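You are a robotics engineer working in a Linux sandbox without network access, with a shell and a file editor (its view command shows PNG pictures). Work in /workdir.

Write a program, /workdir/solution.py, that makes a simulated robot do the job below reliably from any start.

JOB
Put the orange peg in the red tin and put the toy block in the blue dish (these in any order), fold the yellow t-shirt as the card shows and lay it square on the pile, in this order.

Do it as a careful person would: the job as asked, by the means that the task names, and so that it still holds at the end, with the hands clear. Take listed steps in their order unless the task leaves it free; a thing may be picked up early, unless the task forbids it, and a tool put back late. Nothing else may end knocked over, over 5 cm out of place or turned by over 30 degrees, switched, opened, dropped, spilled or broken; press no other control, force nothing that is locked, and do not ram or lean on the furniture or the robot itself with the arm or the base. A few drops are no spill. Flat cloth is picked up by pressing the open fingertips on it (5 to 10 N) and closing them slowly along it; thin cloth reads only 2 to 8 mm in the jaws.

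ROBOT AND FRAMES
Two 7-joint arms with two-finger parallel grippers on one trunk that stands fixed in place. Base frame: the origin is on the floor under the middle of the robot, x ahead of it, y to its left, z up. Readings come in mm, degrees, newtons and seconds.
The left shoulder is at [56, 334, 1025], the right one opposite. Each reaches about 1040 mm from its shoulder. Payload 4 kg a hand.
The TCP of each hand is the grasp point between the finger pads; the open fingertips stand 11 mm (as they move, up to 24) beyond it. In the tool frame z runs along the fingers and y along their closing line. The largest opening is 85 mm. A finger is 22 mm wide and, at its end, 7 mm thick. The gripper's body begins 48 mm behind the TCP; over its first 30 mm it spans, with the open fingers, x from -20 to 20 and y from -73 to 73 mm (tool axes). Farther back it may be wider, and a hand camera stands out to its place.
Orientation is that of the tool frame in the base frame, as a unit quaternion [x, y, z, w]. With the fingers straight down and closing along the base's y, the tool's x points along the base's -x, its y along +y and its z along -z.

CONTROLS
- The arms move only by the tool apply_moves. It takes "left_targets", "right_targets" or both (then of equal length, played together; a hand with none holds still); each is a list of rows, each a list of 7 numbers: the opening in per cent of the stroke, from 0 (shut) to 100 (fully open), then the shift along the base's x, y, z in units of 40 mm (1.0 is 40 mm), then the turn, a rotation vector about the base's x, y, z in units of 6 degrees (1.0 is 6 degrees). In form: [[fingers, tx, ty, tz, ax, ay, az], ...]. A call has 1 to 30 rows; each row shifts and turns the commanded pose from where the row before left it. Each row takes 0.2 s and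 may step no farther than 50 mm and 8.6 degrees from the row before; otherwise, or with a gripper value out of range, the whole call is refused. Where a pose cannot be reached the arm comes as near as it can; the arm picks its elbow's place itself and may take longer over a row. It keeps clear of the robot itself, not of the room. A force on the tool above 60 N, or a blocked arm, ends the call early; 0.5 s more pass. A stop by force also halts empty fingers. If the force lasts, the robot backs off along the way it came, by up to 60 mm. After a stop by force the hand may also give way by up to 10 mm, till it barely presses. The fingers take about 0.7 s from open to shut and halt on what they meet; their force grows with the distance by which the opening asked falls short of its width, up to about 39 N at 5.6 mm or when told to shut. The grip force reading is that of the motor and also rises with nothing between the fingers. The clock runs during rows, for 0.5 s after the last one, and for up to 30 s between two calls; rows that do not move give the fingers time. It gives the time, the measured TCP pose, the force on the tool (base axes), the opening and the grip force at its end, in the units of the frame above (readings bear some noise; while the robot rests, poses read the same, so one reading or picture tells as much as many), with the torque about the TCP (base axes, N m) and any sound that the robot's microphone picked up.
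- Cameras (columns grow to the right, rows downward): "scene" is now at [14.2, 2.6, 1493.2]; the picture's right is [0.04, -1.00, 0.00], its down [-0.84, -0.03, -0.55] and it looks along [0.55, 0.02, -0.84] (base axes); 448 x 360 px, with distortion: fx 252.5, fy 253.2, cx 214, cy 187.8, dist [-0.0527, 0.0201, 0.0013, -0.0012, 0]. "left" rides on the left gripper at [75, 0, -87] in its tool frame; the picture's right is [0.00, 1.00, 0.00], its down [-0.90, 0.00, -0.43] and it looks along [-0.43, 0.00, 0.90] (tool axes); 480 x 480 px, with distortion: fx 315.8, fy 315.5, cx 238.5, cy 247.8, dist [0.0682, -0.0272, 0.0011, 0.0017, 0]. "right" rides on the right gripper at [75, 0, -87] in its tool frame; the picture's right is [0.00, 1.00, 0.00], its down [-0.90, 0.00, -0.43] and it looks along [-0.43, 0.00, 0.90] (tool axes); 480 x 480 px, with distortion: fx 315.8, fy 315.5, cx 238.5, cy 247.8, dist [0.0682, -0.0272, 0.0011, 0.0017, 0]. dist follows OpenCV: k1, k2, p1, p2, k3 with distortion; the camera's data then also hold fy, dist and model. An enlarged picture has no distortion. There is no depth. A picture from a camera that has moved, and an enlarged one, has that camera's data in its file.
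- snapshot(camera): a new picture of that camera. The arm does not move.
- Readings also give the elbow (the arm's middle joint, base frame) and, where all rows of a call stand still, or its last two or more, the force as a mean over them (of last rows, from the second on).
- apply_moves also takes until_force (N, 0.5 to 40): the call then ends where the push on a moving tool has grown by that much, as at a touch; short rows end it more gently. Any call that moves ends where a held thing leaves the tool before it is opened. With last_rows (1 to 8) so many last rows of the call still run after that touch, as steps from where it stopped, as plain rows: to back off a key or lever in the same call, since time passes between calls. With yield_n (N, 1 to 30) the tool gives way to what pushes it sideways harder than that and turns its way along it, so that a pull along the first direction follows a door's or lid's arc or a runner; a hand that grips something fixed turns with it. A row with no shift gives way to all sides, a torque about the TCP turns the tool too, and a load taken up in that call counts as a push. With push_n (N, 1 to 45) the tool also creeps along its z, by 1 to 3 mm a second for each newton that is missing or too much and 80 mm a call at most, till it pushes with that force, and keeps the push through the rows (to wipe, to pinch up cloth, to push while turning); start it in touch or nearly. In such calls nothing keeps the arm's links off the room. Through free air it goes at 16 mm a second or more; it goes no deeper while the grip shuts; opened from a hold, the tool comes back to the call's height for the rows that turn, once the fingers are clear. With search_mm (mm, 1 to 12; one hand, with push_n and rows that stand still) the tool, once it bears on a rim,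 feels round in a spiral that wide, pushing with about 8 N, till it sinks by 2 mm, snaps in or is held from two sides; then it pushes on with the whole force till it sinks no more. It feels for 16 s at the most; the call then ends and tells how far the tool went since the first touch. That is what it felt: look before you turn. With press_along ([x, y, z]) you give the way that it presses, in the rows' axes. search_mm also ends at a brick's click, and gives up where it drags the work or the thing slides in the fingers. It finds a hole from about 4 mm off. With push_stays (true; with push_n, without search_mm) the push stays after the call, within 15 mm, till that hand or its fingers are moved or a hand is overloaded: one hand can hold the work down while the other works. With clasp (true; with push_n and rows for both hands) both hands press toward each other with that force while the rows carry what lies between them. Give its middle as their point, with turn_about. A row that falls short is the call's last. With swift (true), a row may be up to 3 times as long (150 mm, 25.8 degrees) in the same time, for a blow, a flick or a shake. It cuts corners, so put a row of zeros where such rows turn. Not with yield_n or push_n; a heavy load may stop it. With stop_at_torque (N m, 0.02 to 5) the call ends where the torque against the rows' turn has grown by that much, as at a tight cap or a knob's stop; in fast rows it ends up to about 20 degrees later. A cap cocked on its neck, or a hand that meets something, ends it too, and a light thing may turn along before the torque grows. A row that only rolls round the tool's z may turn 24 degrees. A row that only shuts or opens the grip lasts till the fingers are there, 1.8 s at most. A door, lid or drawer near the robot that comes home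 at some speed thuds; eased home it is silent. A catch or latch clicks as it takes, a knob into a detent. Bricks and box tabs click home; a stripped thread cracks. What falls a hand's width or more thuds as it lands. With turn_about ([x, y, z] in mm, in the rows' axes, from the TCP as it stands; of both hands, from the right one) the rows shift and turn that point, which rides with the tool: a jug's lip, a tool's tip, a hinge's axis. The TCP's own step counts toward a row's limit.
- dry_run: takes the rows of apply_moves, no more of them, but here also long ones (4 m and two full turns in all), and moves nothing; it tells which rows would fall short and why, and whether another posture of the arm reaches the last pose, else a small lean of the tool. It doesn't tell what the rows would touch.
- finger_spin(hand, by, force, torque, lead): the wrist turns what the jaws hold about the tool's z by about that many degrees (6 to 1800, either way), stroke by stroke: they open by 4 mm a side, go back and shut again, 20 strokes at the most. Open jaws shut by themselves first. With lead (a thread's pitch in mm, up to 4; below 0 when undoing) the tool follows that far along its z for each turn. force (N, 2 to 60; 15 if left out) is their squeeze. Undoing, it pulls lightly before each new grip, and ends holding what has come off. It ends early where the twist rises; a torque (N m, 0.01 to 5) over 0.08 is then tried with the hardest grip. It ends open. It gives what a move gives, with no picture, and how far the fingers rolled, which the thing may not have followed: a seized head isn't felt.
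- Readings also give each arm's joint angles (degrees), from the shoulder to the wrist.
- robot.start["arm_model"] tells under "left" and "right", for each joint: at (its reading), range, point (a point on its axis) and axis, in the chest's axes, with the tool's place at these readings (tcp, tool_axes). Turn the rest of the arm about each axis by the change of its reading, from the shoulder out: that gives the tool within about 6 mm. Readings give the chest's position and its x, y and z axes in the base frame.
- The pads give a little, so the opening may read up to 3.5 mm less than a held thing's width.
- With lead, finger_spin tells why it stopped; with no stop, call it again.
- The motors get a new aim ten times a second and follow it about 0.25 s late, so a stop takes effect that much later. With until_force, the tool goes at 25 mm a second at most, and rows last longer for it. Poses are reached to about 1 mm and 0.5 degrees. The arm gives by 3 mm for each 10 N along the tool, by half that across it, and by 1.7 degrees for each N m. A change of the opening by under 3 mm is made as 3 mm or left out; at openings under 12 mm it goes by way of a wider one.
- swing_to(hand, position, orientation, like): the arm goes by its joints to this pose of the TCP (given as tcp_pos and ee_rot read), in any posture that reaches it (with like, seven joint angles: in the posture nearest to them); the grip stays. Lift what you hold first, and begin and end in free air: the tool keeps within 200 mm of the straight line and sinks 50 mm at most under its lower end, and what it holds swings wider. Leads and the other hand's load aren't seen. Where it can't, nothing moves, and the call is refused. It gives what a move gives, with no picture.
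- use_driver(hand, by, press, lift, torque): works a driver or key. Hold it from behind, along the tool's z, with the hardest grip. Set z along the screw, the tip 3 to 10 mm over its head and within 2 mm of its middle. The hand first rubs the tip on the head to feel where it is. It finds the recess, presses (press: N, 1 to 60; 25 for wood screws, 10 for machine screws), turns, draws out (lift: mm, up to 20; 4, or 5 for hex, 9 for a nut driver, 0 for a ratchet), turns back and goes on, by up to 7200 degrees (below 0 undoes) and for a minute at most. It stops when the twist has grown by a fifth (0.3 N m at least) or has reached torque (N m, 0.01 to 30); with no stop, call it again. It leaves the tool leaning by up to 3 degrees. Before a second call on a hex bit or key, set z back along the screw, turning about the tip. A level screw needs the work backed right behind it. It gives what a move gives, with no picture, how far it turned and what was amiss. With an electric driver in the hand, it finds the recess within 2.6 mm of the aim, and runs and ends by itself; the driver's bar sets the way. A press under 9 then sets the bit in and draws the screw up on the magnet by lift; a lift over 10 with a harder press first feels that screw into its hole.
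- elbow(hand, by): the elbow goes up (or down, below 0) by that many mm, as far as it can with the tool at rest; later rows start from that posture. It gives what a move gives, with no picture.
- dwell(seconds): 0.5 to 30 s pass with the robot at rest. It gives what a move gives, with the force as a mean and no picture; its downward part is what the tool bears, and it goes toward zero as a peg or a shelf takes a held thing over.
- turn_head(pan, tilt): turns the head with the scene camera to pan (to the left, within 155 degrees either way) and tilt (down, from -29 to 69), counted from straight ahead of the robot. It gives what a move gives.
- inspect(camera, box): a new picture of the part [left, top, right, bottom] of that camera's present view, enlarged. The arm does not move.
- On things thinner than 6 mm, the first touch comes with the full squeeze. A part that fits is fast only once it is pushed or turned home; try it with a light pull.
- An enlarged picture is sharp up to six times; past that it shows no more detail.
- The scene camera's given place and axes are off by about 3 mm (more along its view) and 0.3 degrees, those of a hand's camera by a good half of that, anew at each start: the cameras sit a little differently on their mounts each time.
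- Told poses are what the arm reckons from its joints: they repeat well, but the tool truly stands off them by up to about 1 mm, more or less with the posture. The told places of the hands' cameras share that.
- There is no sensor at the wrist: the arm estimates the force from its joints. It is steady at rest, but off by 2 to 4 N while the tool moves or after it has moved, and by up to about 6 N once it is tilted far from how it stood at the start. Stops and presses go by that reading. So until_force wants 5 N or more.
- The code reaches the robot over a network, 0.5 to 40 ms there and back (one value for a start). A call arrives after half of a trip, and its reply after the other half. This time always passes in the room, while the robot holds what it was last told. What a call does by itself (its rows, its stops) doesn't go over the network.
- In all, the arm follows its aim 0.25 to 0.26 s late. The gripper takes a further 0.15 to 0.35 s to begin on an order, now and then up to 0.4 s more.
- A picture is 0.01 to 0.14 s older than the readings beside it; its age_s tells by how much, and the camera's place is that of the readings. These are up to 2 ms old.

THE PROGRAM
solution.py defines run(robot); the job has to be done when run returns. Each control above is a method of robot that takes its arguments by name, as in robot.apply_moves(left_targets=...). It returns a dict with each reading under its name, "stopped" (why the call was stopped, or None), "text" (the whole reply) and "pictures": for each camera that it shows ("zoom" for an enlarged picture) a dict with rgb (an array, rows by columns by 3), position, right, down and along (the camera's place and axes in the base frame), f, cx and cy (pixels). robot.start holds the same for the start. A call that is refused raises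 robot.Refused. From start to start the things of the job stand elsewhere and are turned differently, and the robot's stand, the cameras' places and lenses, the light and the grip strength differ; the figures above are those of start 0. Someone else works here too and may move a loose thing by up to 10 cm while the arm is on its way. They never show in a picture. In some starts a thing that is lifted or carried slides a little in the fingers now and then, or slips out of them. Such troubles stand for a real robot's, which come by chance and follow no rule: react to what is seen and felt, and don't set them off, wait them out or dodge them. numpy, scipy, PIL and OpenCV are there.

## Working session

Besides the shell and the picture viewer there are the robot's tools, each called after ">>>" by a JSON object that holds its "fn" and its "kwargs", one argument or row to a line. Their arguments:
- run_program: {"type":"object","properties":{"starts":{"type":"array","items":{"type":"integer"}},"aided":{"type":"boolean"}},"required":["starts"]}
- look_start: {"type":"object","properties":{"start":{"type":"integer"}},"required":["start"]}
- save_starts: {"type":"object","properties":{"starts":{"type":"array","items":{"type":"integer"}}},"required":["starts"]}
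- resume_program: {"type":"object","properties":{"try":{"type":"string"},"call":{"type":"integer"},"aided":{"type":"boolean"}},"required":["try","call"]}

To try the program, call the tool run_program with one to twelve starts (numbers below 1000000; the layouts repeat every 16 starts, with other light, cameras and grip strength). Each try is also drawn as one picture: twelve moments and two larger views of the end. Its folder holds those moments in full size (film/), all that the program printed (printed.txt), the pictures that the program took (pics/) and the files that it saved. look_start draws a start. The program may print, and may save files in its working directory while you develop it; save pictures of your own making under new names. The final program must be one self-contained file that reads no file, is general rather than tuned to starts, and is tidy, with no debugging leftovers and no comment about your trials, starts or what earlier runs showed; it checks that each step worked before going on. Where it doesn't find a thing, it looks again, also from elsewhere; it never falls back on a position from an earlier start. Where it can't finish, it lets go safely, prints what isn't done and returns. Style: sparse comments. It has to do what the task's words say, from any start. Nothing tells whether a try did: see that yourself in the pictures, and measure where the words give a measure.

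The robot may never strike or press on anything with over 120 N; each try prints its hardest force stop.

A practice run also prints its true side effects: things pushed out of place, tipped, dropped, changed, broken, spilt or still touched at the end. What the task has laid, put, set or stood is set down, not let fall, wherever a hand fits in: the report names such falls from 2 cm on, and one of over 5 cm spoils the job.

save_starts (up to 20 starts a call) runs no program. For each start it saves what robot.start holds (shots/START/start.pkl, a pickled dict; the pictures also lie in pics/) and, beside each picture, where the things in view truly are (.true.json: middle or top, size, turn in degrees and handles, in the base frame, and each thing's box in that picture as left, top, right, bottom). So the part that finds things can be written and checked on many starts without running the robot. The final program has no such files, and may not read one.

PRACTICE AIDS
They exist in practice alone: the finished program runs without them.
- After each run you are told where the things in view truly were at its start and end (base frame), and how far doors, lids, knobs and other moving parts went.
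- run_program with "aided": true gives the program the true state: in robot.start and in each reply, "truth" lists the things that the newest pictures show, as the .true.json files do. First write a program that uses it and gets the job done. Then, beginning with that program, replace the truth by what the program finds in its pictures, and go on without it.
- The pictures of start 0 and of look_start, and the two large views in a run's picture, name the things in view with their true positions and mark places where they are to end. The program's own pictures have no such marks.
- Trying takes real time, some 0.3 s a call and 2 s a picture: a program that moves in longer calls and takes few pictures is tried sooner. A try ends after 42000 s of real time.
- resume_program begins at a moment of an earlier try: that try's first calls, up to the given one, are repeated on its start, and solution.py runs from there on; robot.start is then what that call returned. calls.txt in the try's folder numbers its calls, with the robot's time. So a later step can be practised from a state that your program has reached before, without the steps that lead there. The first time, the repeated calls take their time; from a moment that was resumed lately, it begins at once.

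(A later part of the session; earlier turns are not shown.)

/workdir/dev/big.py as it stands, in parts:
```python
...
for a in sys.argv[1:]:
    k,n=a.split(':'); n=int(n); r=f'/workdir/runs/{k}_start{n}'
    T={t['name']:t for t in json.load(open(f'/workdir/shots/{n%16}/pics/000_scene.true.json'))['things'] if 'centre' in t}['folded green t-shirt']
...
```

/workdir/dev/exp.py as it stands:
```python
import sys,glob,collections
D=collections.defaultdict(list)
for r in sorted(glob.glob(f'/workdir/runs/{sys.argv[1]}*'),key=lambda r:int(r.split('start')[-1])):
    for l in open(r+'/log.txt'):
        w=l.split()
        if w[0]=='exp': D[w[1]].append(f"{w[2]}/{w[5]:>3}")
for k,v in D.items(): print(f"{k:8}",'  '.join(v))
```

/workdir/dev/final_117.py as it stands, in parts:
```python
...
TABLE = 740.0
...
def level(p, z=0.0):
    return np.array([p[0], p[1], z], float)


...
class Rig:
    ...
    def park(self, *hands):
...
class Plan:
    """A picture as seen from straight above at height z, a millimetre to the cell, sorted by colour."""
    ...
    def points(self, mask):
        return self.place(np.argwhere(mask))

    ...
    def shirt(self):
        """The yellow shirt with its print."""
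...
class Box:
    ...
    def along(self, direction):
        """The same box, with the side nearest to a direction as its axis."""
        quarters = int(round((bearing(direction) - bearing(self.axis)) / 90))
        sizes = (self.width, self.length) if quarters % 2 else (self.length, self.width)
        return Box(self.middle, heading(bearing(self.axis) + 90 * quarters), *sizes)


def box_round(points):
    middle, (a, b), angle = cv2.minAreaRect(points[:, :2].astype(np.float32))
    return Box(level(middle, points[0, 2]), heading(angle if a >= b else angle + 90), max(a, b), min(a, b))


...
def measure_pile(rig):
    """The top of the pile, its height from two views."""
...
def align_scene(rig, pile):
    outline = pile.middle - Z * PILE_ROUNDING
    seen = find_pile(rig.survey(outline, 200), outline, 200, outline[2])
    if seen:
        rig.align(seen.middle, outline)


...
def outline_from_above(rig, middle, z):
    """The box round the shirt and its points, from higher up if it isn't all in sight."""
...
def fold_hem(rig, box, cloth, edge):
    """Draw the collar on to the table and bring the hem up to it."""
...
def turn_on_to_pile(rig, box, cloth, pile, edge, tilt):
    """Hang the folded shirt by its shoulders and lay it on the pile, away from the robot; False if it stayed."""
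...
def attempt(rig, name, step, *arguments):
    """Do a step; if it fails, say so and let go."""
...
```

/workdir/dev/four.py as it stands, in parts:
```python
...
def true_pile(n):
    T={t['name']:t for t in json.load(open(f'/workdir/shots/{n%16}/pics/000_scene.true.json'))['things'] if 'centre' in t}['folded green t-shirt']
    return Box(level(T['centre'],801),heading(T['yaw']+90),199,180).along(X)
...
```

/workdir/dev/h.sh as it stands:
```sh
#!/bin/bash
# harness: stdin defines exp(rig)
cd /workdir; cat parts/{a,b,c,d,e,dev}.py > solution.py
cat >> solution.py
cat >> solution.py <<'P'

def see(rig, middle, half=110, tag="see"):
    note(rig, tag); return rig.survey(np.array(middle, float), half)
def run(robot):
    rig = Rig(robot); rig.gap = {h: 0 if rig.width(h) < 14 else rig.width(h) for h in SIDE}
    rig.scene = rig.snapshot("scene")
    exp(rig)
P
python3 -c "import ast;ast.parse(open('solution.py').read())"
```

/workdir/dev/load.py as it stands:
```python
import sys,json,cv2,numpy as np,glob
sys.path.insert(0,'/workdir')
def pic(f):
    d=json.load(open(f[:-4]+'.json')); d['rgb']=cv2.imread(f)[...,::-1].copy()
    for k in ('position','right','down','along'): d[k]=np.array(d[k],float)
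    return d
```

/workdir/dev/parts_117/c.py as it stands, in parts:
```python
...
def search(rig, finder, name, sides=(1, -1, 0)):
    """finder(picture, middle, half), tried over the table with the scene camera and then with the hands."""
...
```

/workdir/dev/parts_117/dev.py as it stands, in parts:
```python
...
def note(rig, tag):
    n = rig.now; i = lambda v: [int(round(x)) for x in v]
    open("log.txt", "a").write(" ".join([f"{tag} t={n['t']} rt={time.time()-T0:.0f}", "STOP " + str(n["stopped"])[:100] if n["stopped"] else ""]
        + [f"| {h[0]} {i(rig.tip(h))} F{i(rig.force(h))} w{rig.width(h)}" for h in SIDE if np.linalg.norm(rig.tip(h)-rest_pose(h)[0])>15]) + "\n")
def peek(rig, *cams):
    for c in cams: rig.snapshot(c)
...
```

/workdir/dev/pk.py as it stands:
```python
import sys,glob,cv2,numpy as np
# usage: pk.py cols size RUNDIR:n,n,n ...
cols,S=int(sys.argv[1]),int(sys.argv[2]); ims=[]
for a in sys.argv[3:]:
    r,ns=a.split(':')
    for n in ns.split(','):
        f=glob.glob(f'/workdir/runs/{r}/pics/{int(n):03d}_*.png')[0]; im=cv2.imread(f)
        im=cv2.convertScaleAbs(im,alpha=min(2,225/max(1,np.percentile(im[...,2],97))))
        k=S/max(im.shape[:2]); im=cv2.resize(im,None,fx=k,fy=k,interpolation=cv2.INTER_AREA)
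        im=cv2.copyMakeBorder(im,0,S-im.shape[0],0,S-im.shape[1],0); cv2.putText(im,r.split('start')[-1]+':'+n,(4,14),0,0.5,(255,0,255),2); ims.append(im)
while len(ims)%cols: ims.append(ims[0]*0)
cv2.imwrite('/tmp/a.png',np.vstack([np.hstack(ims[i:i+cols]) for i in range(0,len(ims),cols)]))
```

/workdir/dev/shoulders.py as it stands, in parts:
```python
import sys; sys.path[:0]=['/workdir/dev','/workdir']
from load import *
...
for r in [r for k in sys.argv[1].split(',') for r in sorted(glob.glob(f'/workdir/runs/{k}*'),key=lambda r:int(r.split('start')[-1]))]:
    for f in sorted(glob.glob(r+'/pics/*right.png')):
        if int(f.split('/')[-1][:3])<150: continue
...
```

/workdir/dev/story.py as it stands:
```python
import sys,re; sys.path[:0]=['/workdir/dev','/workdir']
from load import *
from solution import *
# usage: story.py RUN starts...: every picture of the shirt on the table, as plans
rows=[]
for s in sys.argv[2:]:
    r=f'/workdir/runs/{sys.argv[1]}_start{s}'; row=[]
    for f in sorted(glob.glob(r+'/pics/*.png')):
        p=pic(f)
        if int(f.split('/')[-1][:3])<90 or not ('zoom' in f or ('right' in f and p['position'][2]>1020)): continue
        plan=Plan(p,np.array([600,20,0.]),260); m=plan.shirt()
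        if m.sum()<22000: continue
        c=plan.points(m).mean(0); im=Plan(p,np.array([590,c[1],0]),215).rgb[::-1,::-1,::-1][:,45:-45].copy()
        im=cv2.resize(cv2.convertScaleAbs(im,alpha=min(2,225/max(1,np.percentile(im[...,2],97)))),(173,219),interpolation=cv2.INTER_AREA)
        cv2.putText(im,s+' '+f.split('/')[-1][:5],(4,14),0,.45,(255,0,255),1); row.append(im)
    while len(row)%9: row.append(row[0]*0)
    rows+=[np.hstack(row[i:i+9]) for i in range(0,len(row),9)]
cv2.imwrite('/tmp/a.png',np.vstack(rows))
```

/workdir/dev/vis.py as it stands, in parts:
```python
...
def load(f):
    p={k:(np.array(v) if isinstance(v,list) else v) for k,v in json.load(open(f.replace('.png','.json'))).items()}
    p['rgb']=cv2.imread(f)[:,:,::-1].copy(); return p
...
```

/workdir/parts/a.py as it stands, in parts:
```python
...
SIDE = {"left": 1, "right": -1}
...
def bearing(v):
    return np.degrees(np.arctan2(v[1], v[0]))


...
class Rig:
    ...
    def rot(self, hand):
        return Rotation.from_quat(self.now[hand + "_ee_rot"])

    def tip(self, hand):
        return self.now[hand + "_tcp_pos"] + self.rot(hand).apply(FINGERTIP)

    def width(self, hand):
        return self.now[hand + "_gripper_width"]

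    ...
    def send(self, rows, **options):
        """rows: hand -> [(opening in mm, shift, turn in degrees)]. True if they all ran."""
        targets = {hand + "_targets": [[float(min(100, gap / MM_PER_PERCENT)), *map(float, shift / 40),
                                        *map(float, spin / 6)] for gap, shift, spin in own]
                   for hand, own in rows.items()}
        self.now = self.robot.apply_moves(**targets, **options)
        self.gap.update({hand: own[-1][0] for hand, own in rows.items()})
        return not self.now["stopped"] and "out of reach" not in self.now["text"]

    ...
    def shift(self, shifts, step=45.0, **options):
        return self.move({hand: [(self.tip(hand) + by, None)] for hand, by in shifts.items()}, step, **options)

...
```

View /tmp/a.png

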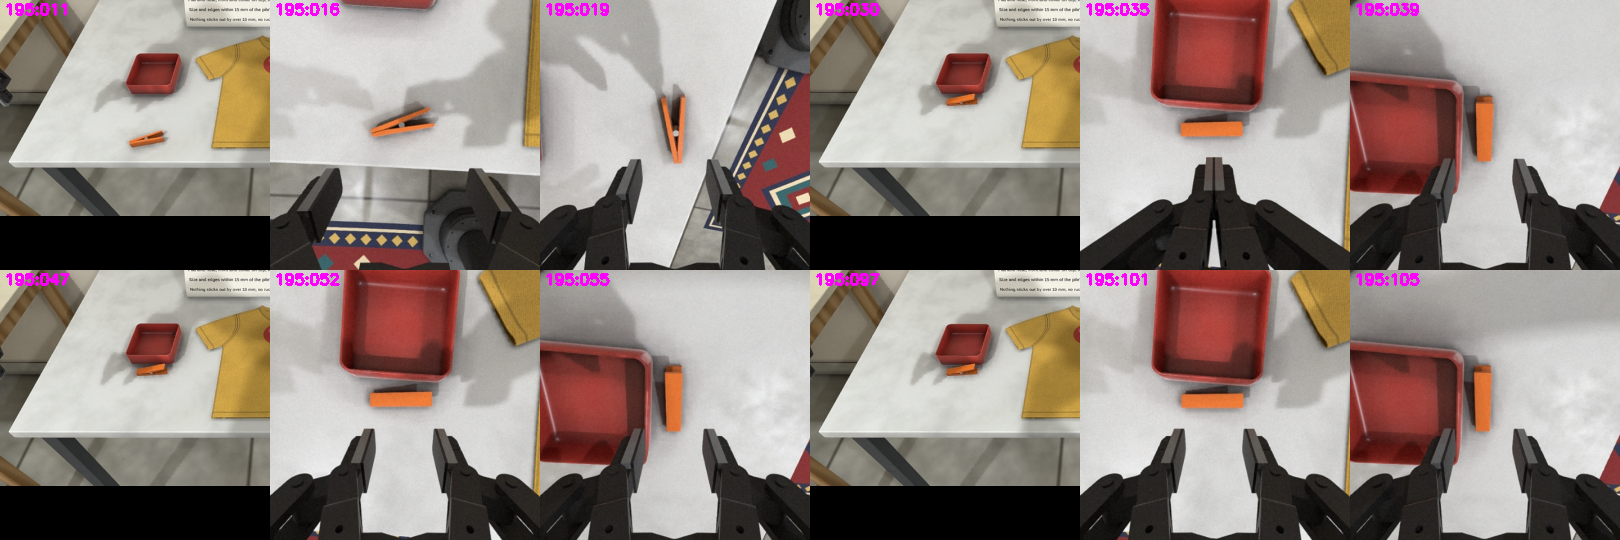

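```bash
cd /workdir && python3 dev/story.py 117 195; cp /tmp/a.png /tmp/c.png; ls runs/117_start195/pics | grep png | tail -26 | tr '\n' ' '
```

```text
206_zoom.png 207_zoom.png 211_right.png 223_zoom.png 227_right.png 239_zoom.png 246_zoom.png 253_zoom.png 255_right.png 279_left.png 280_right.png 288_right.png 290_zoom.png 292_right.png 294_right.png 305_zoom.png 308_zoom.png 309_zoom.png 311_zoom.png 316_zoom.png 318_zoom.png 320_zoom.png 322_zoom.png 324_zoom.png 329_right.png 339_right.png 
```

View /tmp/c.png

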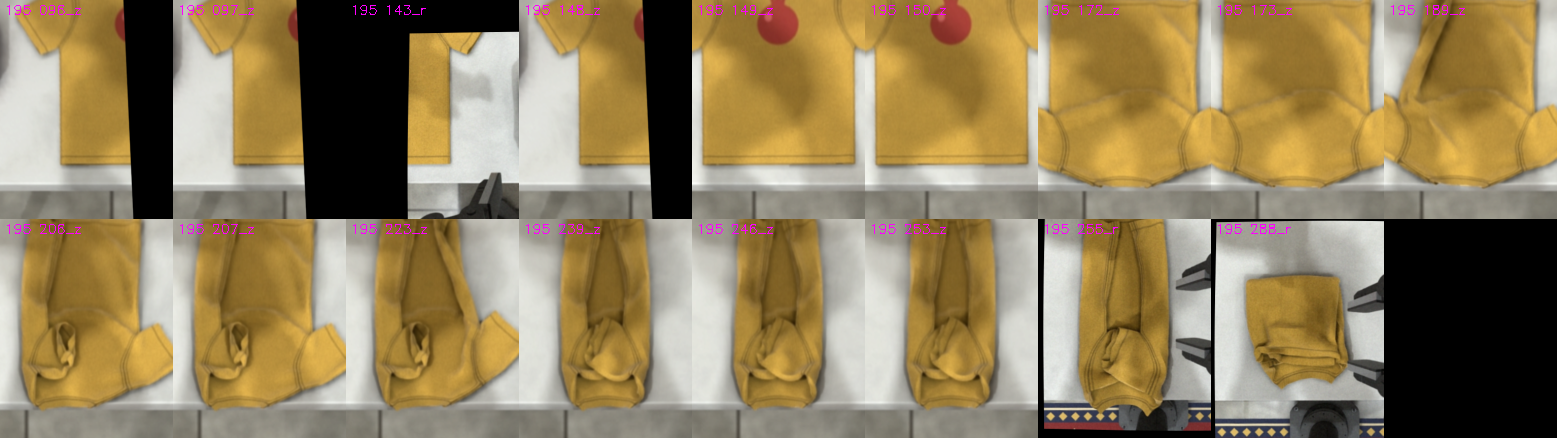

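```bash
cd /workdir && python3 dev/pk.py 4 400 117_start195:255,279,280,288,305,308,311,329; awk 'NR>=204 && NR<=262' runs/117_start195/calls.txt | sed 's/apply_moves/m/' | paste -sd'|'
```

```text
204 295.1 s m|205 295.1 s inspect|206 296.6 s m|207 300.4 s m|208 304.0 s m|209 306.0 s m|210 309.9 s m|211 309.9 s inspect|212 311.5 s m|213 315.2 s m|214 318.7 s m|215 320.6 s m|216 325.4 s m|217 325.4 s inspect|218 329.6 s m|219 329.6 s snapshot|220 334.2 s m|221 336.1 s m|222 337.4 s m|223 338.7 s m|224 340.0 s m|225 341.9 s m|226 342.6 s m|227 344.0 s m|228 345.3 s m|229 346.4 s m|230 347.7 s m|231 349.6 s m|232 350.5 s m|233 351.8 s m|234 353.3 s m|235 354.4 s m|236 355.7 s m|237 357.7 s m|238 358.4 s m|239 360.4 s m|240 365.4 s m|241 365.4 s snapshot|242 365.5 s snapshot|243 366.6 s m|244 367.8 s m|245 369.3 s m|246 371.3 s m|247 375.5 s m|248 377.4 s m|249 377.4 s snapshot|250 380.9 s m|251 380.9 s inspect|252 384.4 s m|253 384.4 s snapshot|254 386.9 s m|255 386.9 s snapshot|256 388.7 s m|257 393.4 s m|258 394.7 s m|259 396.0 s m|260 397.4 s m|261 398.7 s m|262 401.4 s m
```

View /tmp/a.png

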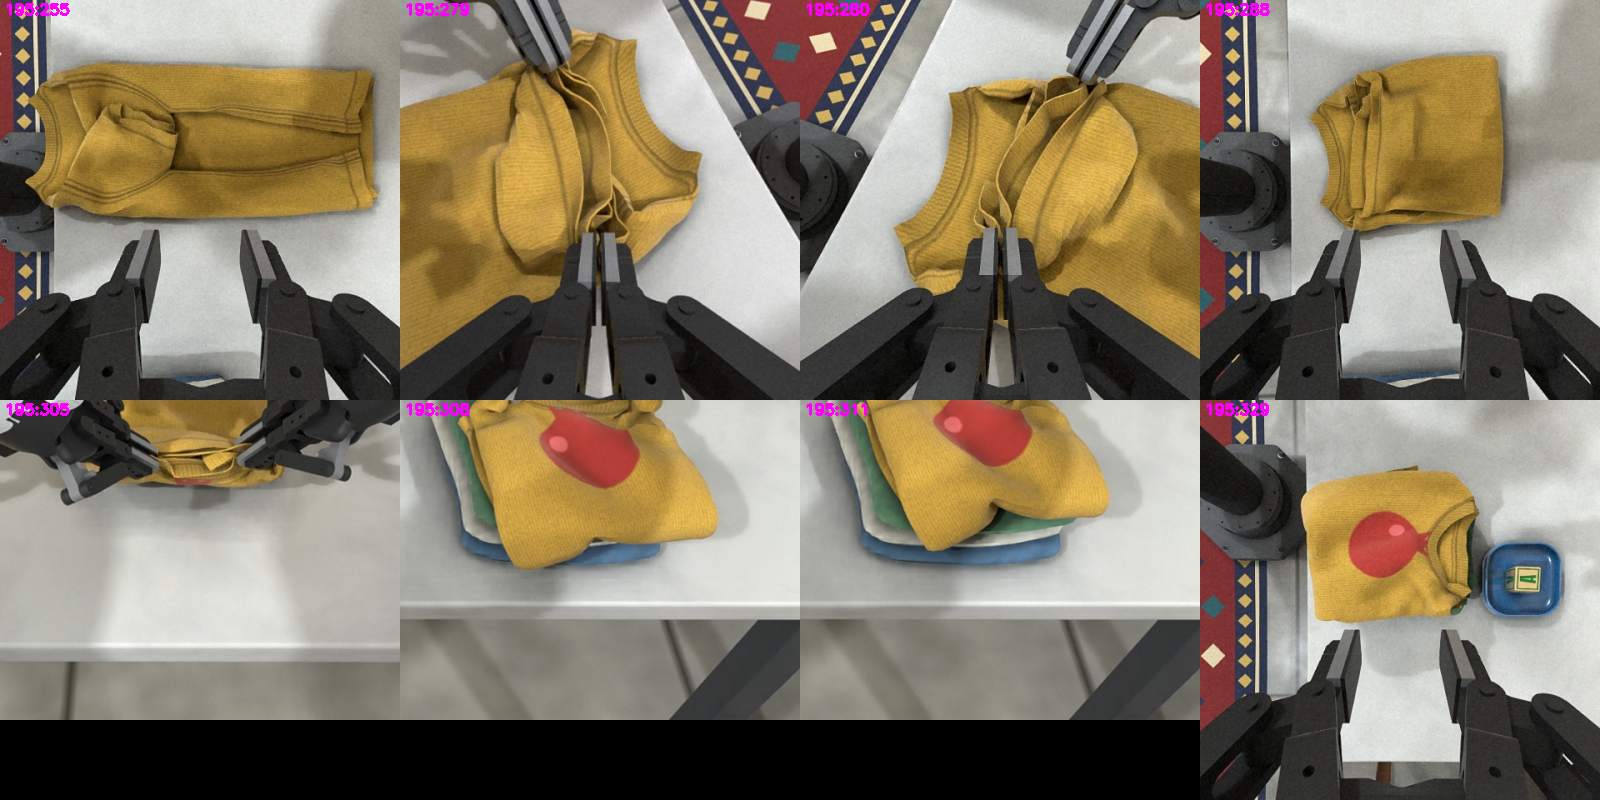

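```bash
cd /workdir && awk 'NR>=256 && NR<=270' runs/117_start195/calls.txt | sed 's/apply_moves/m/' | paste -sd'|'; python3 - <<'E'
import glob,re
out=[]
for f in sorted(glob.glob('runs/*/log.txt')):
    k=int(f.split('/')[1][:3])
    if k<78: continue
    L=open(f).read().splitlines()
    for i,l in enumerate(L):
        if l.startswith('behind'):
            w=re.findall(r' w([\d.]+)',l); out.append(f"{f.split('/')[1].replace('_start',':')} b{l.split()[1]} {'/'.join(w)}")
print('; '.join(out))
E
dev/h.sh <<'E'
def exp(rig):
    print([(np.round(rig.tip(h)), rig.width(h)) for h in SIDE])
    peek(rig, "left", "right")
E
```

```text
256 388.7 s m|257 393.4 s m|258 394.7 s m|259 396.0 s m|260 397.4 s m|261 398.7 s m|262 401.4 s m|263 402.7 s m|264 404.0 s m|265 404.0 s inspect|266 410.2 s m|267 414.2 s m|268 414.2 s inspect|269 414.3 s inspect|270 415.4 s m
090:141 b0 7.5/6.1; 091:141 b0 7.5/4.4; 098:135 b0 7.1/7.6; 098:138 b0 6.8/6.5; 098:140 b0 8.0/6.4; 098:142 b0 5.7/6.0; 098:143 b0 6.4/6.0; 098:158 b0 7.6/7.9; 098:159 b13 5.9/6.3; 098:160 b13 6.0/6.9; 102:142 b0 6.0/6.3; 102:165 b0 7.6/7.2; 102:166 b4 7.3/6.8; 102:168 b0 7.0/4.8; 102:169 b5 8.0/6.3; 102:171 b0 7.7/7.2; 102:172 b0 6.7/6.4; 102:173 b0 6.1/6.8; 103:142 b0 6.9/5.7; 103:165 b0 7.2/7.6; 103:166 b0 7.3/7.9; 103:168 b21 7.0/6.7; 103:169 b0 8.4/6.7; 103:171 b50 6.7/6.1; 103:172 b0 5.1/6.1; 103:173 b0 6.8/6.5
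```

```bash
cd /workdir; tail -12 solution.py; ls runs | tail -2
```

```text
    return ok
Rig.send = _logged
def exp(rig):
    print([(np.round(rig.tip(h)), rig.width(h)) for h in SIDE])
    peek(rig, "left", "right")

def see(rig, middle, half=110, tag="see"):
    note(rig, tag); return rig.survey(np.array(middle, float), half)
def run(robot):
    rig = Rig(robot); rig.gap = {h: 0 if rig.width(h) < 14 else rig.width(h) for h in SIDE}
    rig.scene = rig.snapshot("scene")
    exp(rig)
117_start199
117_start200
```

>>> {"fn": "resume_program", "kwargs": {
  "try": "117_start195",
  "call": 264
}}

```text
start 195: the program ran to its end; ended at 404 s after 3 calls; force stops 0; side effects: kt tee is still touched; picture: runs/118_start195/film.png
truly, at the start (base frame, mm): orange peg middle [500.0, 358.0, 748.0], turned 108.0 degrees; red tin top [705.0, 385.0, 744.0], turned -90.0 degrees; toy block middle [663.0, -162.0, 756.0], turned 6.0 degrees; blue dish top [745.0, -370.0, 744.0], turned -90.0 degrees; yellow t-shirt middle [688.0, 54.0, 742.0], its own corners (two of the hem, then the upper outer ends) [[482.0, 203.0, 742.0], [484.0, -98.0, 743.0], [790.0, -176.0, 743.0], [787.0, 285.0, 743.0]], the middle of its top edge [868.0, 55.0, 742.0], 100% lying open; folded green t-shirt middle [580.0, -330.0, 791.0], turned -90.0 degrees; red tin middle [705.0, 385.0, 760.0], turned -90.0 degrees; folded cream t-shirt middle [582.0, -325.0, 770.0], turned -89.0 degrees; folded blue t-shirt middle [577.0, -331.0, 750.0], turned -91.0 degrees; blue dish middle [745.0, -370.0, 750.0], turned -90.0 degrees
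truly, at the end (base frame, mm): orange peg middle [620.0, 378.0, 748.0], turned 94.0 degrees; red tin top [703.0, 385.0, 744.0], turned -90.0 degrees; toy block middle [743.0, -371.0, 760.0], turned 87.0 degrees; blue dish top [745.0, -370.0, 744.0], turned -90.0 degrees; yellow t-shirt middle [619.0, 18.0, 775.0], its own corners (two of the hem, then the upper outer ends) [[567.0, 54.0, 813.0], [562.0, -14.0, 819.0], [591.0, 49.0, 784.0], [604.0, 0.0, 777.0]], the middle of its top edge [556.0, 5.0, 814.0], 22% lying open; folded cream t-shirt middle [582.0, -325.0, 770.0], turned -89.0 degrees; folded green t-shirt middle [580.0, -330.0, 791.0], turned -90.0 degrees; folded blue t-shirt middle [577.0, -331.0, 750.0], turned -91.0 degrees; red tin middle [703.0, 385.0, 760.0], turned -90.0 degrees; blue dish middle [745.0, -370.0, 750.0], turned -90.0 degrees
[(array([562.,  43., 822.]), 4.3), (array([570., -31., 821.]), 5.9)]
```

```bash
cd /workdir && cp dev/final_117.py solution.py; r=$(ls runs | tail -1); n=$(ls runs/$r/pics | grep png | tail -2 | cut -c1-3 | paste -sd,); python3 dev/pk.py 2 480 $r:$n && echo $r $n
```

```text
118_start195 307,308
```

View /tmp/a.png

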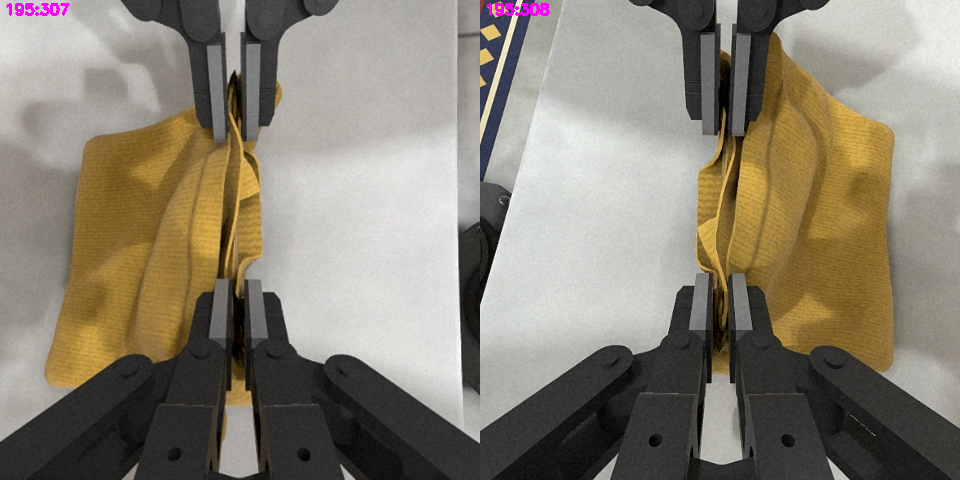

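```bash
cd /workdir && python3 - <<'E'
import glob,re,collections
by=collections.defaultdict(list)
for f in sorted(glob.glob('runs/*/calls.txt')):
    r=f.split('/')[1]; k=int(r[:3]); n=int(r.split('start')[-1])
    if k<63: continue
    L=[l.split()[-1] for l in open(f) if l[0].isdigit()]
    s=''.join({'apply_moves':'m','snapshot':'s','inspect':'i'}.get(x,'x') for x in L)
    m=re.search(r'ims(m+)ss',s[130:])
    if m and len(L)>200: by[n%16].append((k,n,len(m.group(1))))
for l in sorted(by): print(l,len(by[l]),[f'{k}:{n}={c}' for k,n,c in by[l] if c>11])
E
grep -l . runs/*/log.txt | while read f; do n=${f%/log.txt}; s=${n##*start}; k=${n:5:3}; if [ $((s%16)) = 3 ] && [ $((10#$k)) -ge 60 ]; then echo $n; sed -n '/^strip/,/^bundle/p' $f | grep -E 'strip|down|shut|MISS' | cut -c1-150 | head -7; fi; done | tail -40
```

```text
0 8 []
1 2 []
2 9 ['80:130=21', '81:130=21', '83:130=21']
3 12 ['77:115=15', '89:147=21', '117:195=21', '118:195=21']
4 10 ['89:148=21']
5 10 ['77:117=15', '117:197=15']
6 12 []
7 9 []
8 10 []
9 9 []
10 8 ['98:138=15']
11 10 ['103:171=21']
12 10 []
13 13 ['77:125=15', '79:125=15']
14 10 ['104:190=15']
15 11 ['80:127=15']
runs/060_start67
strip Box(middle=array([605.46,  21.67, 746.  ]), axis=array([ 1.  , -0.05,  0.  ]), length=385.0619812011719, width=180.3757781982422) t=222.9 rt=860
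down t=233.5 rt=896  | l [797, 81, 749] F[-2, -1, 4] w36.0 | r [790, -41, 749] F[0, 0, 3] w35.2
shut t=235.4 rt=926  | l [783, 77, 751] F[3, -1, 7] w2.0 | r [776, -36, 750] F[1, -2, 7] w2.4
runs/073_start83
strip Box(middle=array([608.24,  29.31, 746.  ]), axis=array([1.  , 0.02, 0.  ]), length=396.84619140625, width=169.9075469970703) t=217.4 rt=977  | r
down t=226.6 rt=1001  | l [801, 96, 749] F[2, -1, 3] w35.2 | r [804, -24, 748] F[0, 0, 5] w35.2
shut t=228.5 rt=1028  | l [787, 90, 749] F[0, 0, 9] w1.9 | r [791, -19, 750] F[3, 0, 8] w2.4
runs/073_start99
strip Box(middle=array([613.6 ,  20.07, 746.  ]), axis=array([ 1.  , -0.01,  0.  ]), length=380.2180480957031, width=164.22848510742188) t=222.4 rt=10
down t=231.4 rt=1031  | l [796, 74, 750] F[1, 0, 4] w34.8 | r [799, -38, 747] F[-3, 0, 4] w35.6
shut t=233.4 rt=1057  | l [781, 70, 750] F[1, -1, 6] w3.5 | r [785, -33, 748] F[0, 1, 7] w2.9
runs/082_start131
runs/084_start131
runs/086_start131
runs/088_start131
runs/093_start131
```

```bash
cd /workdir && dev/h.sh <<'E'
def exp(rig):
    print([(np.round(rig.tip(h)), rig.width(h), round(bearing(rig.rot(h).apply(X)))) for h in SIDE])
    peek(rig, "left", "right")
    see(rig, (rig.tip("left")+rig.tip("right"))/2, 110)
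    rig.shift({h: Z*45 - X*15 for h in SIDE})
    peek(rig, "left", "right")
    see(rig, (rig.tip("left")+rig.tip("right"))/2, 110)
    print([rig.width(h) for h in SIDE])
E
grep -h -B1 -A3 MISS runs/*/log.txt | grep -E '^shut' | grep -E 'l \[7[0-9][0-9].*r \[7' | grep -oE 'w[0-9.]+' | paste -sd' ' | cut -c1-600; python3 - <<'E'
import glob,re
w=[]
for f in sorted(glob.glob('/workdir/runs/*/log.txt')):
    if int(f.split('/')[3][:3])<55: continue
    L=open(f).read().splitlines()
    i=[k for k,l in enumerate(L) if l.startswith('strip')]
    if i:
        s=[l for l in L[i[0]:] if l.startswith('shut')]
        if s: w+=[float(x) for x in re.findall(r' w([\d.]+)',s[0])]
print(sorted(w))
E
```

```text
w2.3 w1.1 w2.3 w1.9 w2.4 w0.0 w2.4 w2.0 w2.7 w3.0 w3.1 w1.6 w3.1 w2.5 w3.2 w1.9 w2.9 w2.4 w2.9 w2.9
[1.5, 1.6, 1.6, 1.9, 1.9, 1.9, 1.9, 1.9, 2.0, 2.0, 2.0, 2.0, 2.0, 2.0, 2.0, 2.0, 2.1, 2.1, 2.1, 2.2, 2.2, 2.2, 2.3, 2.3, 2.3, 2.3, 2.3, 2.3, 2.3, 2.3, 2.3, 2.3, 2.3, 2.3, 2.3, 2.3, 2.3, 2.4, 2.4, 2.4, 2.4, 2.4, 2.4, 2.4, 2.4, 2.4, 2.6, 2.6, 2.6, 2.6, 2.6, 2.7, 2.7, 2.7, 2.7, 2.7, 2.7, 2.7, 2.7, 2.7, 2.7, 2.7, 2.7, 2.8, 2.8, 2.8, 2.8, 2.8, 2.8, 2.8, 2.8, 2.8, 2.8, 2.9, 2.9, 2.9, 2.9, 2.9, 2.9, 2.9, 2.9, 2.9, 2.9, 2.9, 2.9, 2.9, 2.9, 2.9, 2.9, 2.9, 2.9, 2.9, 2.9, 2.9, 2.9, 2.9, 2.9, 2.9, 2.9, 2.9, 2.9, 2.9, 3.0, 3.0, 3.0, 3.0, 3.0, 3.0, 3.0, 3.1, 3.1, 3.1, 3.1, 3.1, 3.1, 3.1, 3.1, 3.1, 3.2, 3.2, 3.2, 3.2, 3.2, 3.2, 3.2, 3.2, 3.2, 3.2, 3.2, 3.2, 3.2, 3.2, 3.2, 3.2, 3.2, 3.2, 3.2, 3.2, 3.2, 3.3, 3.3, 3.3, 3.3, 3.3, 3.5, 3.5, 3.5, 3.6, 3.6, 3.6, 3.6, 3.6, 3.6, 3.6, 3.6, 3.9, 4.0, 4.0, 4.1, 4.4, 4.8, 4.8, 5.0, 5.2, 5.5, 5.6, 5.6, 5.6, 5.9, 6.0, 6.0, 6.4]
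```

>>> {"fn": "resume_program", "kwargs": {
  "try": "117_start195",
  "call": 226
}}

```text
start 195: the program ran to its end; ended at 344 s after 8 calls; force stops 0; side effects: kt tee is still touched; picture: runs/119_start195/film.png
truly, at the start (base frame, mm): orange peg middle [500.0, 358.0, 748.0], turned 108.0 degrees; red tin top [705.0, 385.0, 744.0], turned -90.0 degrees; toy block middle [663.0, -162.0, 756.0], turned 6.0 degrees; blue dish top [745.0, -370.0, 744.0], turned -90.0 degrees; yellow t-shirt middle [688.0, 54.0, 742.0], its own corners (two of the hem, then the upper outer ends) [[482.0, 203.0, 742.0], [484.0, -98.0, 743.0], [790.0, -176.0, 743.0], [787.0, 285.0, 743.0]], the middle of its top edge [868.0, 55.0, 742.0], 100% lying open; folded green t-shirt middle [580.0, -330.0, 791.0], turned -90.0 degrees; red tin middle [705.0, 385.0, 760.0], turned -90.0 degrees; folded cream t-shirt middle [582.0, -325.0, 770.0], turned -89.0 degrees; folded blue t-shirt middle [577.0, -331.0, 750.0], turned -91.0 degrees; blue dish middle [745.0, -370.0, 750.0], turned -90.0 degrees
truly, at the end (base frame, mm): orange peg middle [620.0, 378.0, 748.0], turned 94.0 degrees; red tin top [703.0, 385.0, 744.0], turned -90.0 degrees; toy block middle [743.0, -371.0, 760.0], turned 87.0 degrees; blue dish top [745.0, -370.0, 744.0], turned -90.0 degrees; yellow t-shirt middle [609.0, 23.0, 751.0], its own corners (two of the hem, then the upper outer ends) [[784.0, 45.0, 788.0], [787.0, 2.0, 786.0], [519.0, 62.0, 757.0], [525.0, 12.0, 758.0]], the middle of its top edge [439.0, 22.0, 741.0], 51% lying open; folding card middle [1016.0, 134.0, 873.0], turned -90.0 degrees; red tin middle [703.0, 385.0, 760.0], turned -90.0 degrees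; blue dish middle [745.0, -370.0, 750.0], turned -90.0 degrees; folded cream t-shirt middle [582.0, -325.0, 770.0], turned -89.0 degrees; folded green t-shirt middle [580.0, -330.0, 791.0], turned -90.0 degrees; folded blue t-shirt middle [577.0, -331.0, 750.0], turned -91.0 degrees
[(array([790.,  79., 752.]), 1.6, -68), (array([796., -35., 750.]), 2.5, 67)]
[1.6, 2.5]
```

```bash
cd /workdir && cp dev/final_117.py solution.py; r=$(ls runs | tail -1); n=$(ls runs/$r/pics | grep png | tail -6 | cut -c1-3 | paste -sd,); python3 dev/pk.py 3 420 $r:$n && echo $r $n
```

```text
119_start195 266,267,268,270,271,272
```

View /tmp/a.png

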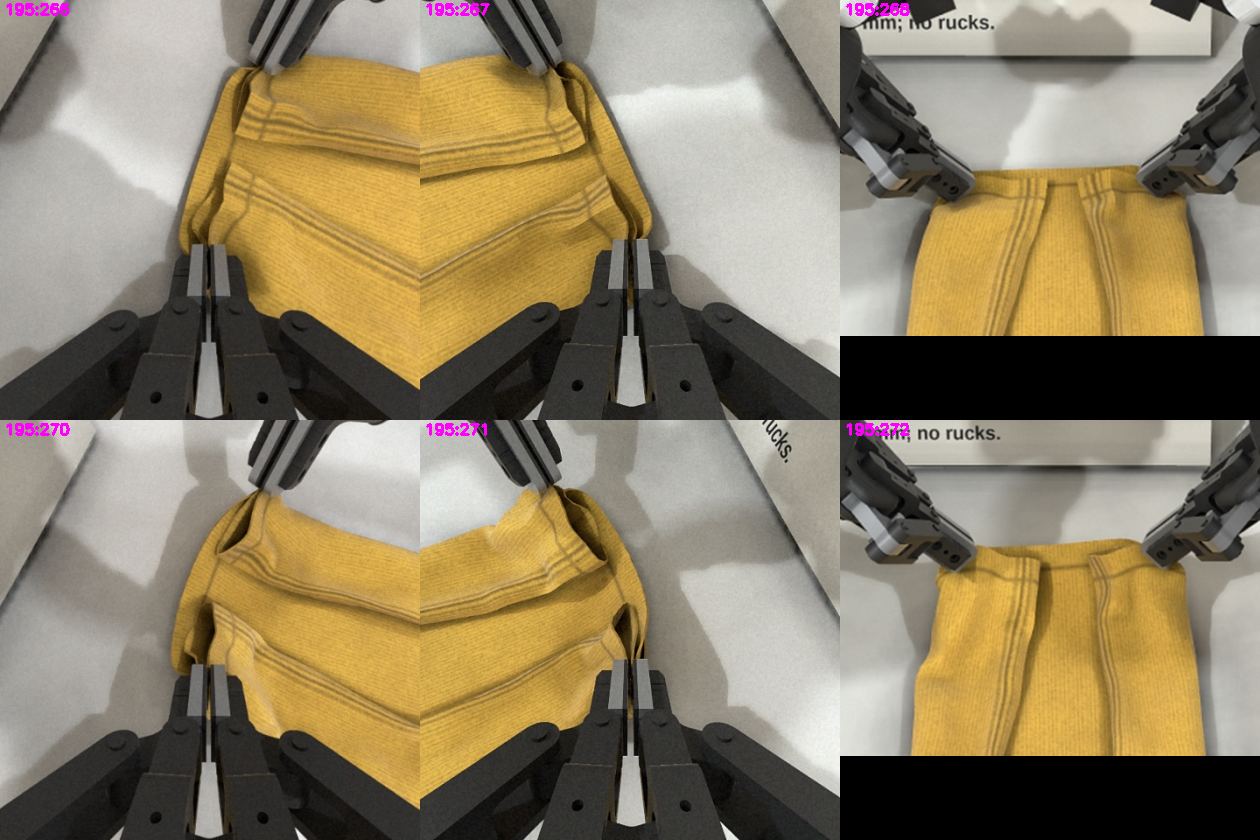

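```bash
cd /workdir && cat > dev/hemrun.sh <<'S'
#!/bin/bash
# usage: hemrun.sh RUNDIR held(0/1) 'python run before' : harness that goes on from the strip; prints the calls to resume at
cd /workdir
python3 - "$@" > /tmp/exp.py <<'E'
import sys,re,zlib,base64,pickle; sys.path[:0]=['/workdir/dev']
from load import *
from final_117 import *
r='/workdir/runs/'+sys.argv[1]
L=[l.split()[-1] for l in open(r+'/calls.txt') if l[0].isdigit()]
s=''.join({'apply_moves':'m','snapshot':'s','inspect':'i'}.get(x,'x') for x in L)
m=re.search(r'ims(m+)ss',s[130:]); call=130+m.start()+3
files=[f for f in sorted(glob.glob(r+'/pics/*.png')) if not f.split('/')[-1].startswith('000')]
f=files[sum(c in 'si' for c in s[:call])-1]
print('strip picture',f,'call',call,'held at',call+7,file=sys.stderr)
plan=Plan(pic(f),np.array([600,0,0.]),300,TABLE+6); c=plan.points(plan.shirt())
print('import zlib,base64\nCLOTH0=np.frombuffer(zlib.decompress(base64.b64decode(%r)),np.int16).reshape(-1,3).astype(float)'%base64.b64encode(zlib.compress(c.astype(np.int16).tobytes())))
n=int(r.split('start')[-1]); T={t['name']:t for t in json.load(open(f'/workdir/shots/{n%16}/pics/000_scene.true.json'))['things'] if 'centre' in t}['folded green t-shirt']
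print(f'''
_take = take
def held(*a, **k):
    global take
    take = _take
    return True
def exp(rig):
    global take
    {sys.argv[3] if len(sys.argv)>3 else "pass"}
    if {sys.argv[2]}: take = held
    edge = {T['centre'][0]-140}; cloth = CLOTH0; box = box_round(cloth).along(X)
    middle = np.array([edge + 190, box.middle[1], TABLE])
    fold_hem(rig, box, cloth, edge)
    box, cloth = outline_from_above(rig, middle - 60 * X, TABLE + 8)
    note(rig, f"bundle {{box}}")
    pile = measure_pile(rig); align_scene(rig, pile)
    for tilt in (15, 20, 24):
        if turn_on_to_pile(rig, box, cloth, pile, edge, tilt):
            attempt(rig, "finish", finish_on_pile, pile)
            break
        box, cloth = outline_from_above(rig, box.middle, TABLE + 8)
    rig.park()
''')
E
dev/h.sh < /tmp/exp.py
S
chmod +x dev/hemrun.sh; grep -h '^edge' runs/0[67]*/log.txt | cut -c1-12 | sort | uniq -c; python3 - <<'E'
import sys; sys.path[:0]=['/workdir/dev']
from load import *
from final_117 import *
ims=[]
for a in '077:115 089:147 089:148 077:117 077:125 080:127 080:130 103:171 098:138'.split():
    k,n=a.split(':'); n=int(n); r=f'/workdir/runs/{k}_start{n}'
    T={t['name']:t for t in json.load(open(f'/workdir/shots/{n%16}/pics/000_scene.true.json'))['things'] if 'centre' in t}['folded green t-shirt']
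    im=Plan(pic(sorted(glob.glob(r+'/pics/*right.png'))[-1]),level(T['centre'],801),125,812).rgb[::-1,::-1,::-1].copy()
    im=cv2.resize(cv2.convertScaleAbs(im,alpha=min(2,225/max(1,np.percentile(im[...,2],97)))),(175,175),interpolation=cv2.INTER_AREA); cv2.putText(im,a,(4,14),0,.45,(255,0,255),1); ims.append(im)
cv2.imwrite('/tmp/c.png',np.hstack(ims))
E
dev/hemrun.sh 117_start195 1
```

```text
      1 edge 388.0 l
      4 edge 391.0 l
      4 edge 392.0 l
      7 edge 393.0 l
      4 edge 394.0 l
      3 edge 395.0 l
      1 edge 396.0 l
      2 edge 397.0 l
      1 edge 399.0 l
      2 edge 400.0 l
      1 edge 401.0 l
      2 edge 402.0 l
      1 edge 403.0 l
      1 edge 436.0 l
      1 edge 442.0 l
      1 edge 445.0 lstrip picture /workdir/runs/117_start195/pics/255_right.png call 219 held at 226
```

>>> {"fn": "resume_program", "kwargs": {
  "try": "117_start195",
  "call": 226
}}

```text
start 195: the program ran to its end; ended at 443 s after 62 calls; force stops 0; side effects: none; picture: runs/120_start195/film.png
truly, at the start (base frame, mm): orange peg middle [500.0, 358.0, 748.0], turned 108.0 degrees; red tin top [705.0, 385.0, 744.0], turned -90.0 degrees; toy block middle [663.0, -162.0, 756.0], turned 6.0 degrees; blue dish top [745.0, -370.0, 744.0], turned -90.0 degrees; yellow t-shirt middle [688.0, 54.0, 742.0], its own corners (two of the hem, then the upper outer ends) [[482.0, 203.0, 742.0], [484.0, -98.0, 743.0], [790.0, -176.0, 743.0], [787.0, 285.0, 743.0]], the middle of its top edge [868.0, 55.0, 742.0], 100% lying open; folded green t-shirt middle [580.0, -330.0, 791.0], turned -90.0 degrees; red tin middle [705.0, 385.0, 760.0], turned -90.0 degrees; folded cream t-shirt middle [582.0, -325.0, 770.0], turned -89.0 degrees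; folded blue t-shirt middle [577.0, -331.0, 750.0], turned -91.0 degrees; blue dish middle [745.0, -370.0, 750.0], turned -90.0 degrees
truly, at the end (base frame, mm): orange peg middle [620.0, 378.0, 748.0], turned 94.0 degrees; red tin top [703.0, 385.0, 744.0], turned -90.0 degrees; toy block middle [743.0, -371.0, 760.0], turned 87.0 degrees; blue dish top [745.0, -370.0, 744.0], turned -90.0 degrees; yellow t-shirt middle [569.0, -336.0, 813.0], its own corners (two of the hem, then the upper outer ends) [[648.0, -277.0, 812.0], [652.0, -368.0, 813.0], [582.0, -299.0, 808.0], [578.0, -353.0, 811.0]], the middle of its top edge [662.0, -341.0, 808.0], 27% lying open; folded green t-shirt middle [581.0, -330.0, 791.0], turned -90.0 degrees; folded cream t-shirt middle [582.0, -325.0, 770.0], turned -89.0 degrees; folded blue t-shirt middle [577.0, -331.0, 750.0], turned -91.0 degrees; red tin middle [703.0, 385.0, 760.0], turned -90.0 degrees; blue dish middle [745.0, -370.0, 750.0], turned -90.0 degrees
```

```bash
cd /workdir && cp dev/final_117.py solution.py; r=$(ls runs | tail -1); grep -E 'behind|MISS|AGAIN|look|PUT' runs/$r/log.txt | cut -c1-130; n=$(ls runs/$r/pics | grep right.png | cut -c1-3 | awk '$1>262' | paste -sd,); echo $n; python3 dev/pk.py 6 270 $r:$n
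```

```text
behind 40 t=387.7 rt=232  | l [563, 55, 821] F[1, 0, -3] w7.8 | r [567, -21, 822] F[1, -1, -3] w5.3
look [-1. -0. -2. -3.] t=419.0 rt=591  | r [578, -422, 988] F[-1, -1, -2] w40.0
look [-4.  1.  1.  0.] t=439.4 rt=694  | r [577, -422, 988] F[0, -2, -2] w30.1
270,278,282,284,320,330
```

View /tmp/a.png

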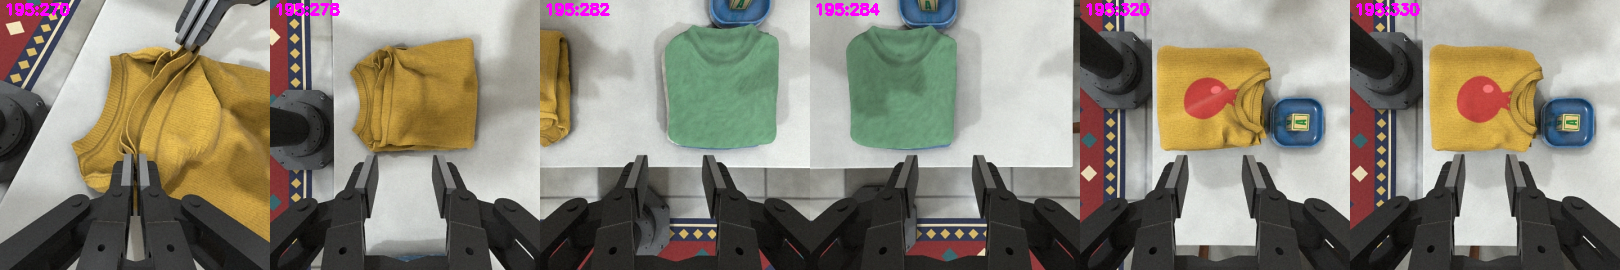

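View /tmp/c.png

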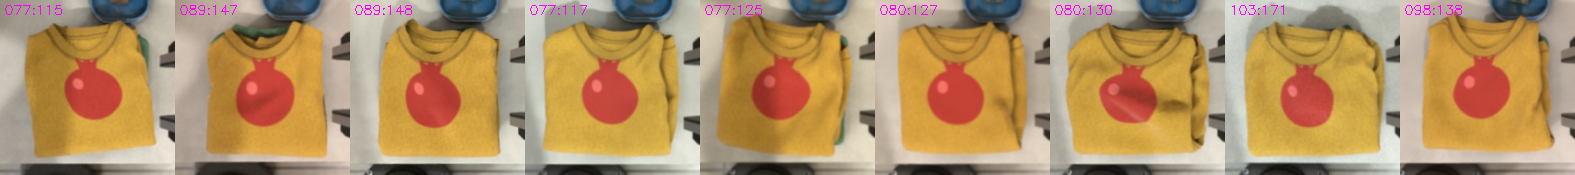

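```bash
cd /workdir && python3 - <<'E'
import glob,re
for f in sorted(glob.glob('/workdir/runs/*/log.txt')):
    if int(f.split('/')[3][:3])<40: continue
    L=open(f).read().splitlines()
    i=[k for k,l in enumerate(L) if l.startswith('strip')]
    if i:
        s=[k for k in range(i[0],len(L)) if L[k].startswith('shut')]
        if s:
            w=[float(x) for x in re.findall(r' w([\d.]+)',L[s[0]])]
            if min(w)<2: print(f.split('/')[3],w,L[s[0]+1][:6],[l[:34] for l in L if l.startswith(('TROUBLE','PUT','look'))][-2:])
E
grep -c wanted dev/final_0*.py; sed -i 's/^    if {sys.argv\[2\]}: take = held/    print([rig.width(h) for h in SIDE])\n    if {sys.argv[2]} and not rig.holds(*SIDE): return\n    if {sys.argv[2]}: take = held/' dev/hemrun.sh; for r in 089_start147 077_start115 077_start125 089_start148 080_start127 080_start130; do dev/hemrun.sh $r 1; done; tail -30 solution.py | cut -c1-100 | head -9
```

```text
056_start55 [2.8, 1.5] over 4 ['look t=307.0 rt=1653 ', 'TROUBLE folding the t-shirt on to ']
056_start59 [3.0, 1.9] over 4 ['look t=292.6 rt=1703 ']
056_start66 [3.2, 1.6] over - ['look t=295.8 rt=1619 ']
073_start83 [1.9, 2.4] over 2 ['look -7.5 t=301.9 rt=1812 ', 'look -9.5 t=323.0 rt=1928 ']
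074_start110 [2.7, 1.9] bundle ['look 0 t=411.8 rt=2156 ', 'TROUBLE folding the t-shirt on to ']
075_start110 [2.7, 1.9] MISS t []
098_start138 [3.1, 1.6] MISS t ['look [-9.  2. 17.  6.] t=386.4 rt=', 'look [-10.   2.  14.   7.] t=407.9']
103_start171 [3.2, 1.9] MISS t ['look [ 2.  5. -8.  4.] t=400.0 rt=', 'look [-2.  8. -4. 11.] t=419.6 rt=']
dev/final_063.py:0
dev/final_077.py:4
dev/final_080.py:4
dev/final_089.py:4
dev/final_094.py:4
def held(*a, **k):
    global take
    take = _take
    return True
def exp(rig):
    global take
    pass
    print([rig.width(h) for h in SIDE])
    if 1 and not rig.holds(*SIDE): returnstrip picture /workdir/runs/089_start147/pics/205_right.png call 172 held at 179
strip picture /workdir/runs/077_start115/pics/188_right.png call 156 held at 163
strip picture /workdir/runs/077_start125/pics/187_right.png call 156 held at 163
strip picture /workdir/runs/089_start148/pics/186_right.png call 156 held at 163
strip picture /workdir/runs/080_start127/pics/187_right.png call 156 held at 163
strip picture /workdir/runs/080_start130/pics/187_right.png call 156 held at 163
```

>>> {"fn": "resume_program", "kwargs": {
  "try": "080_start130",
  "call": 163
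}}

```text
start 130: the program ran to its end; ended at 257 s after 1 calls; force stops 0; side effects: kt tee is still touched; picture: runs/121_start130/film.png
truly, at the start (base frame, mm): orange peg middle [471.0, 388.0, 748.0], turned 29.0 degrees; red tin top [655.0, 385.0, 744.0], turned -90.0 degrees; toy block middle [770.0, -219.0, 756.0], turned -109.0 degrees; blue dish top [695.0, -370.0, 744.0], turned -90.0 degrees; yellow t-shirt middle [641.0, 57.0, 742.0], its own corners (two of the hem, then the upper outer ends) [[442.0, 215.0, 742.0], [430.0, -85.0, 742.0], [732.0, -177.0, 743.0], [751.0, 283.0, 743.0]], the middle of its top edge [821.0, 49.0, 742.0], 100% lying open; red tin middle [655.0, 385.0, 760.0], turned -90.0 degrees; folded green t-shirt middle [530.0, -330.0, 791.0], turned -90.0 degrees; folded cream t-shirt middle [532.0, -325.0, 770.0], turned -89.0 degrees; folded blue t-shirt middle [527.0, -331.0, 750.0], turned -91.0 degrees
truly, at the end (base frame, mm): orange peg middle [656.0, 383.0, 752.0], turned 9.0 degrees; red tin top [655.0, 385.0, 744.0], turned -90.0 degrees; toy block middle [695.0, -371.0, 760.0], turned -93.0 degrees; blue dish top [695.0, -370.0, 744.0], turned -90.0 degrees; yellow t-shirt middle [565.0, 23.0, 749.0], its own corners (two of the hem, then the upper outer ends) [[754.0, 38.0, 758.0], [742.0, 4.0, 756.0], [489.0, 63.0, 776.0], [455.0, 10.0, 754.0]], the middle of its top edge [390.0, 21.0, 742.0], 52% lying open; folding card middle [966.0, -85.0, 873.0], turned -84.0 degrees; red tin middle [655.0, 385.0, 760.0], turned -90.0 degrees; blue dish middle [695.0, -370.0, 750.0], turned -90.0 degrees; folded cream t-shirt middle [532.0, -325.0, 770.0], turned -89.0 degrees; folded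 green t-shirt middle [530.0, -330.0, 791.0], turned -90.0 degrees; folded blue t-shirt middle [527.0, -331.0, 750.0], turned -91.0 degrees
[2.7, 0.8]
```

```bash
cd /workdir && dev/hemrun.sh 089_start147 1
```

```text
strip picture /workdir/runs/089_start147/pics/205_right.png call 172 held at 179
```

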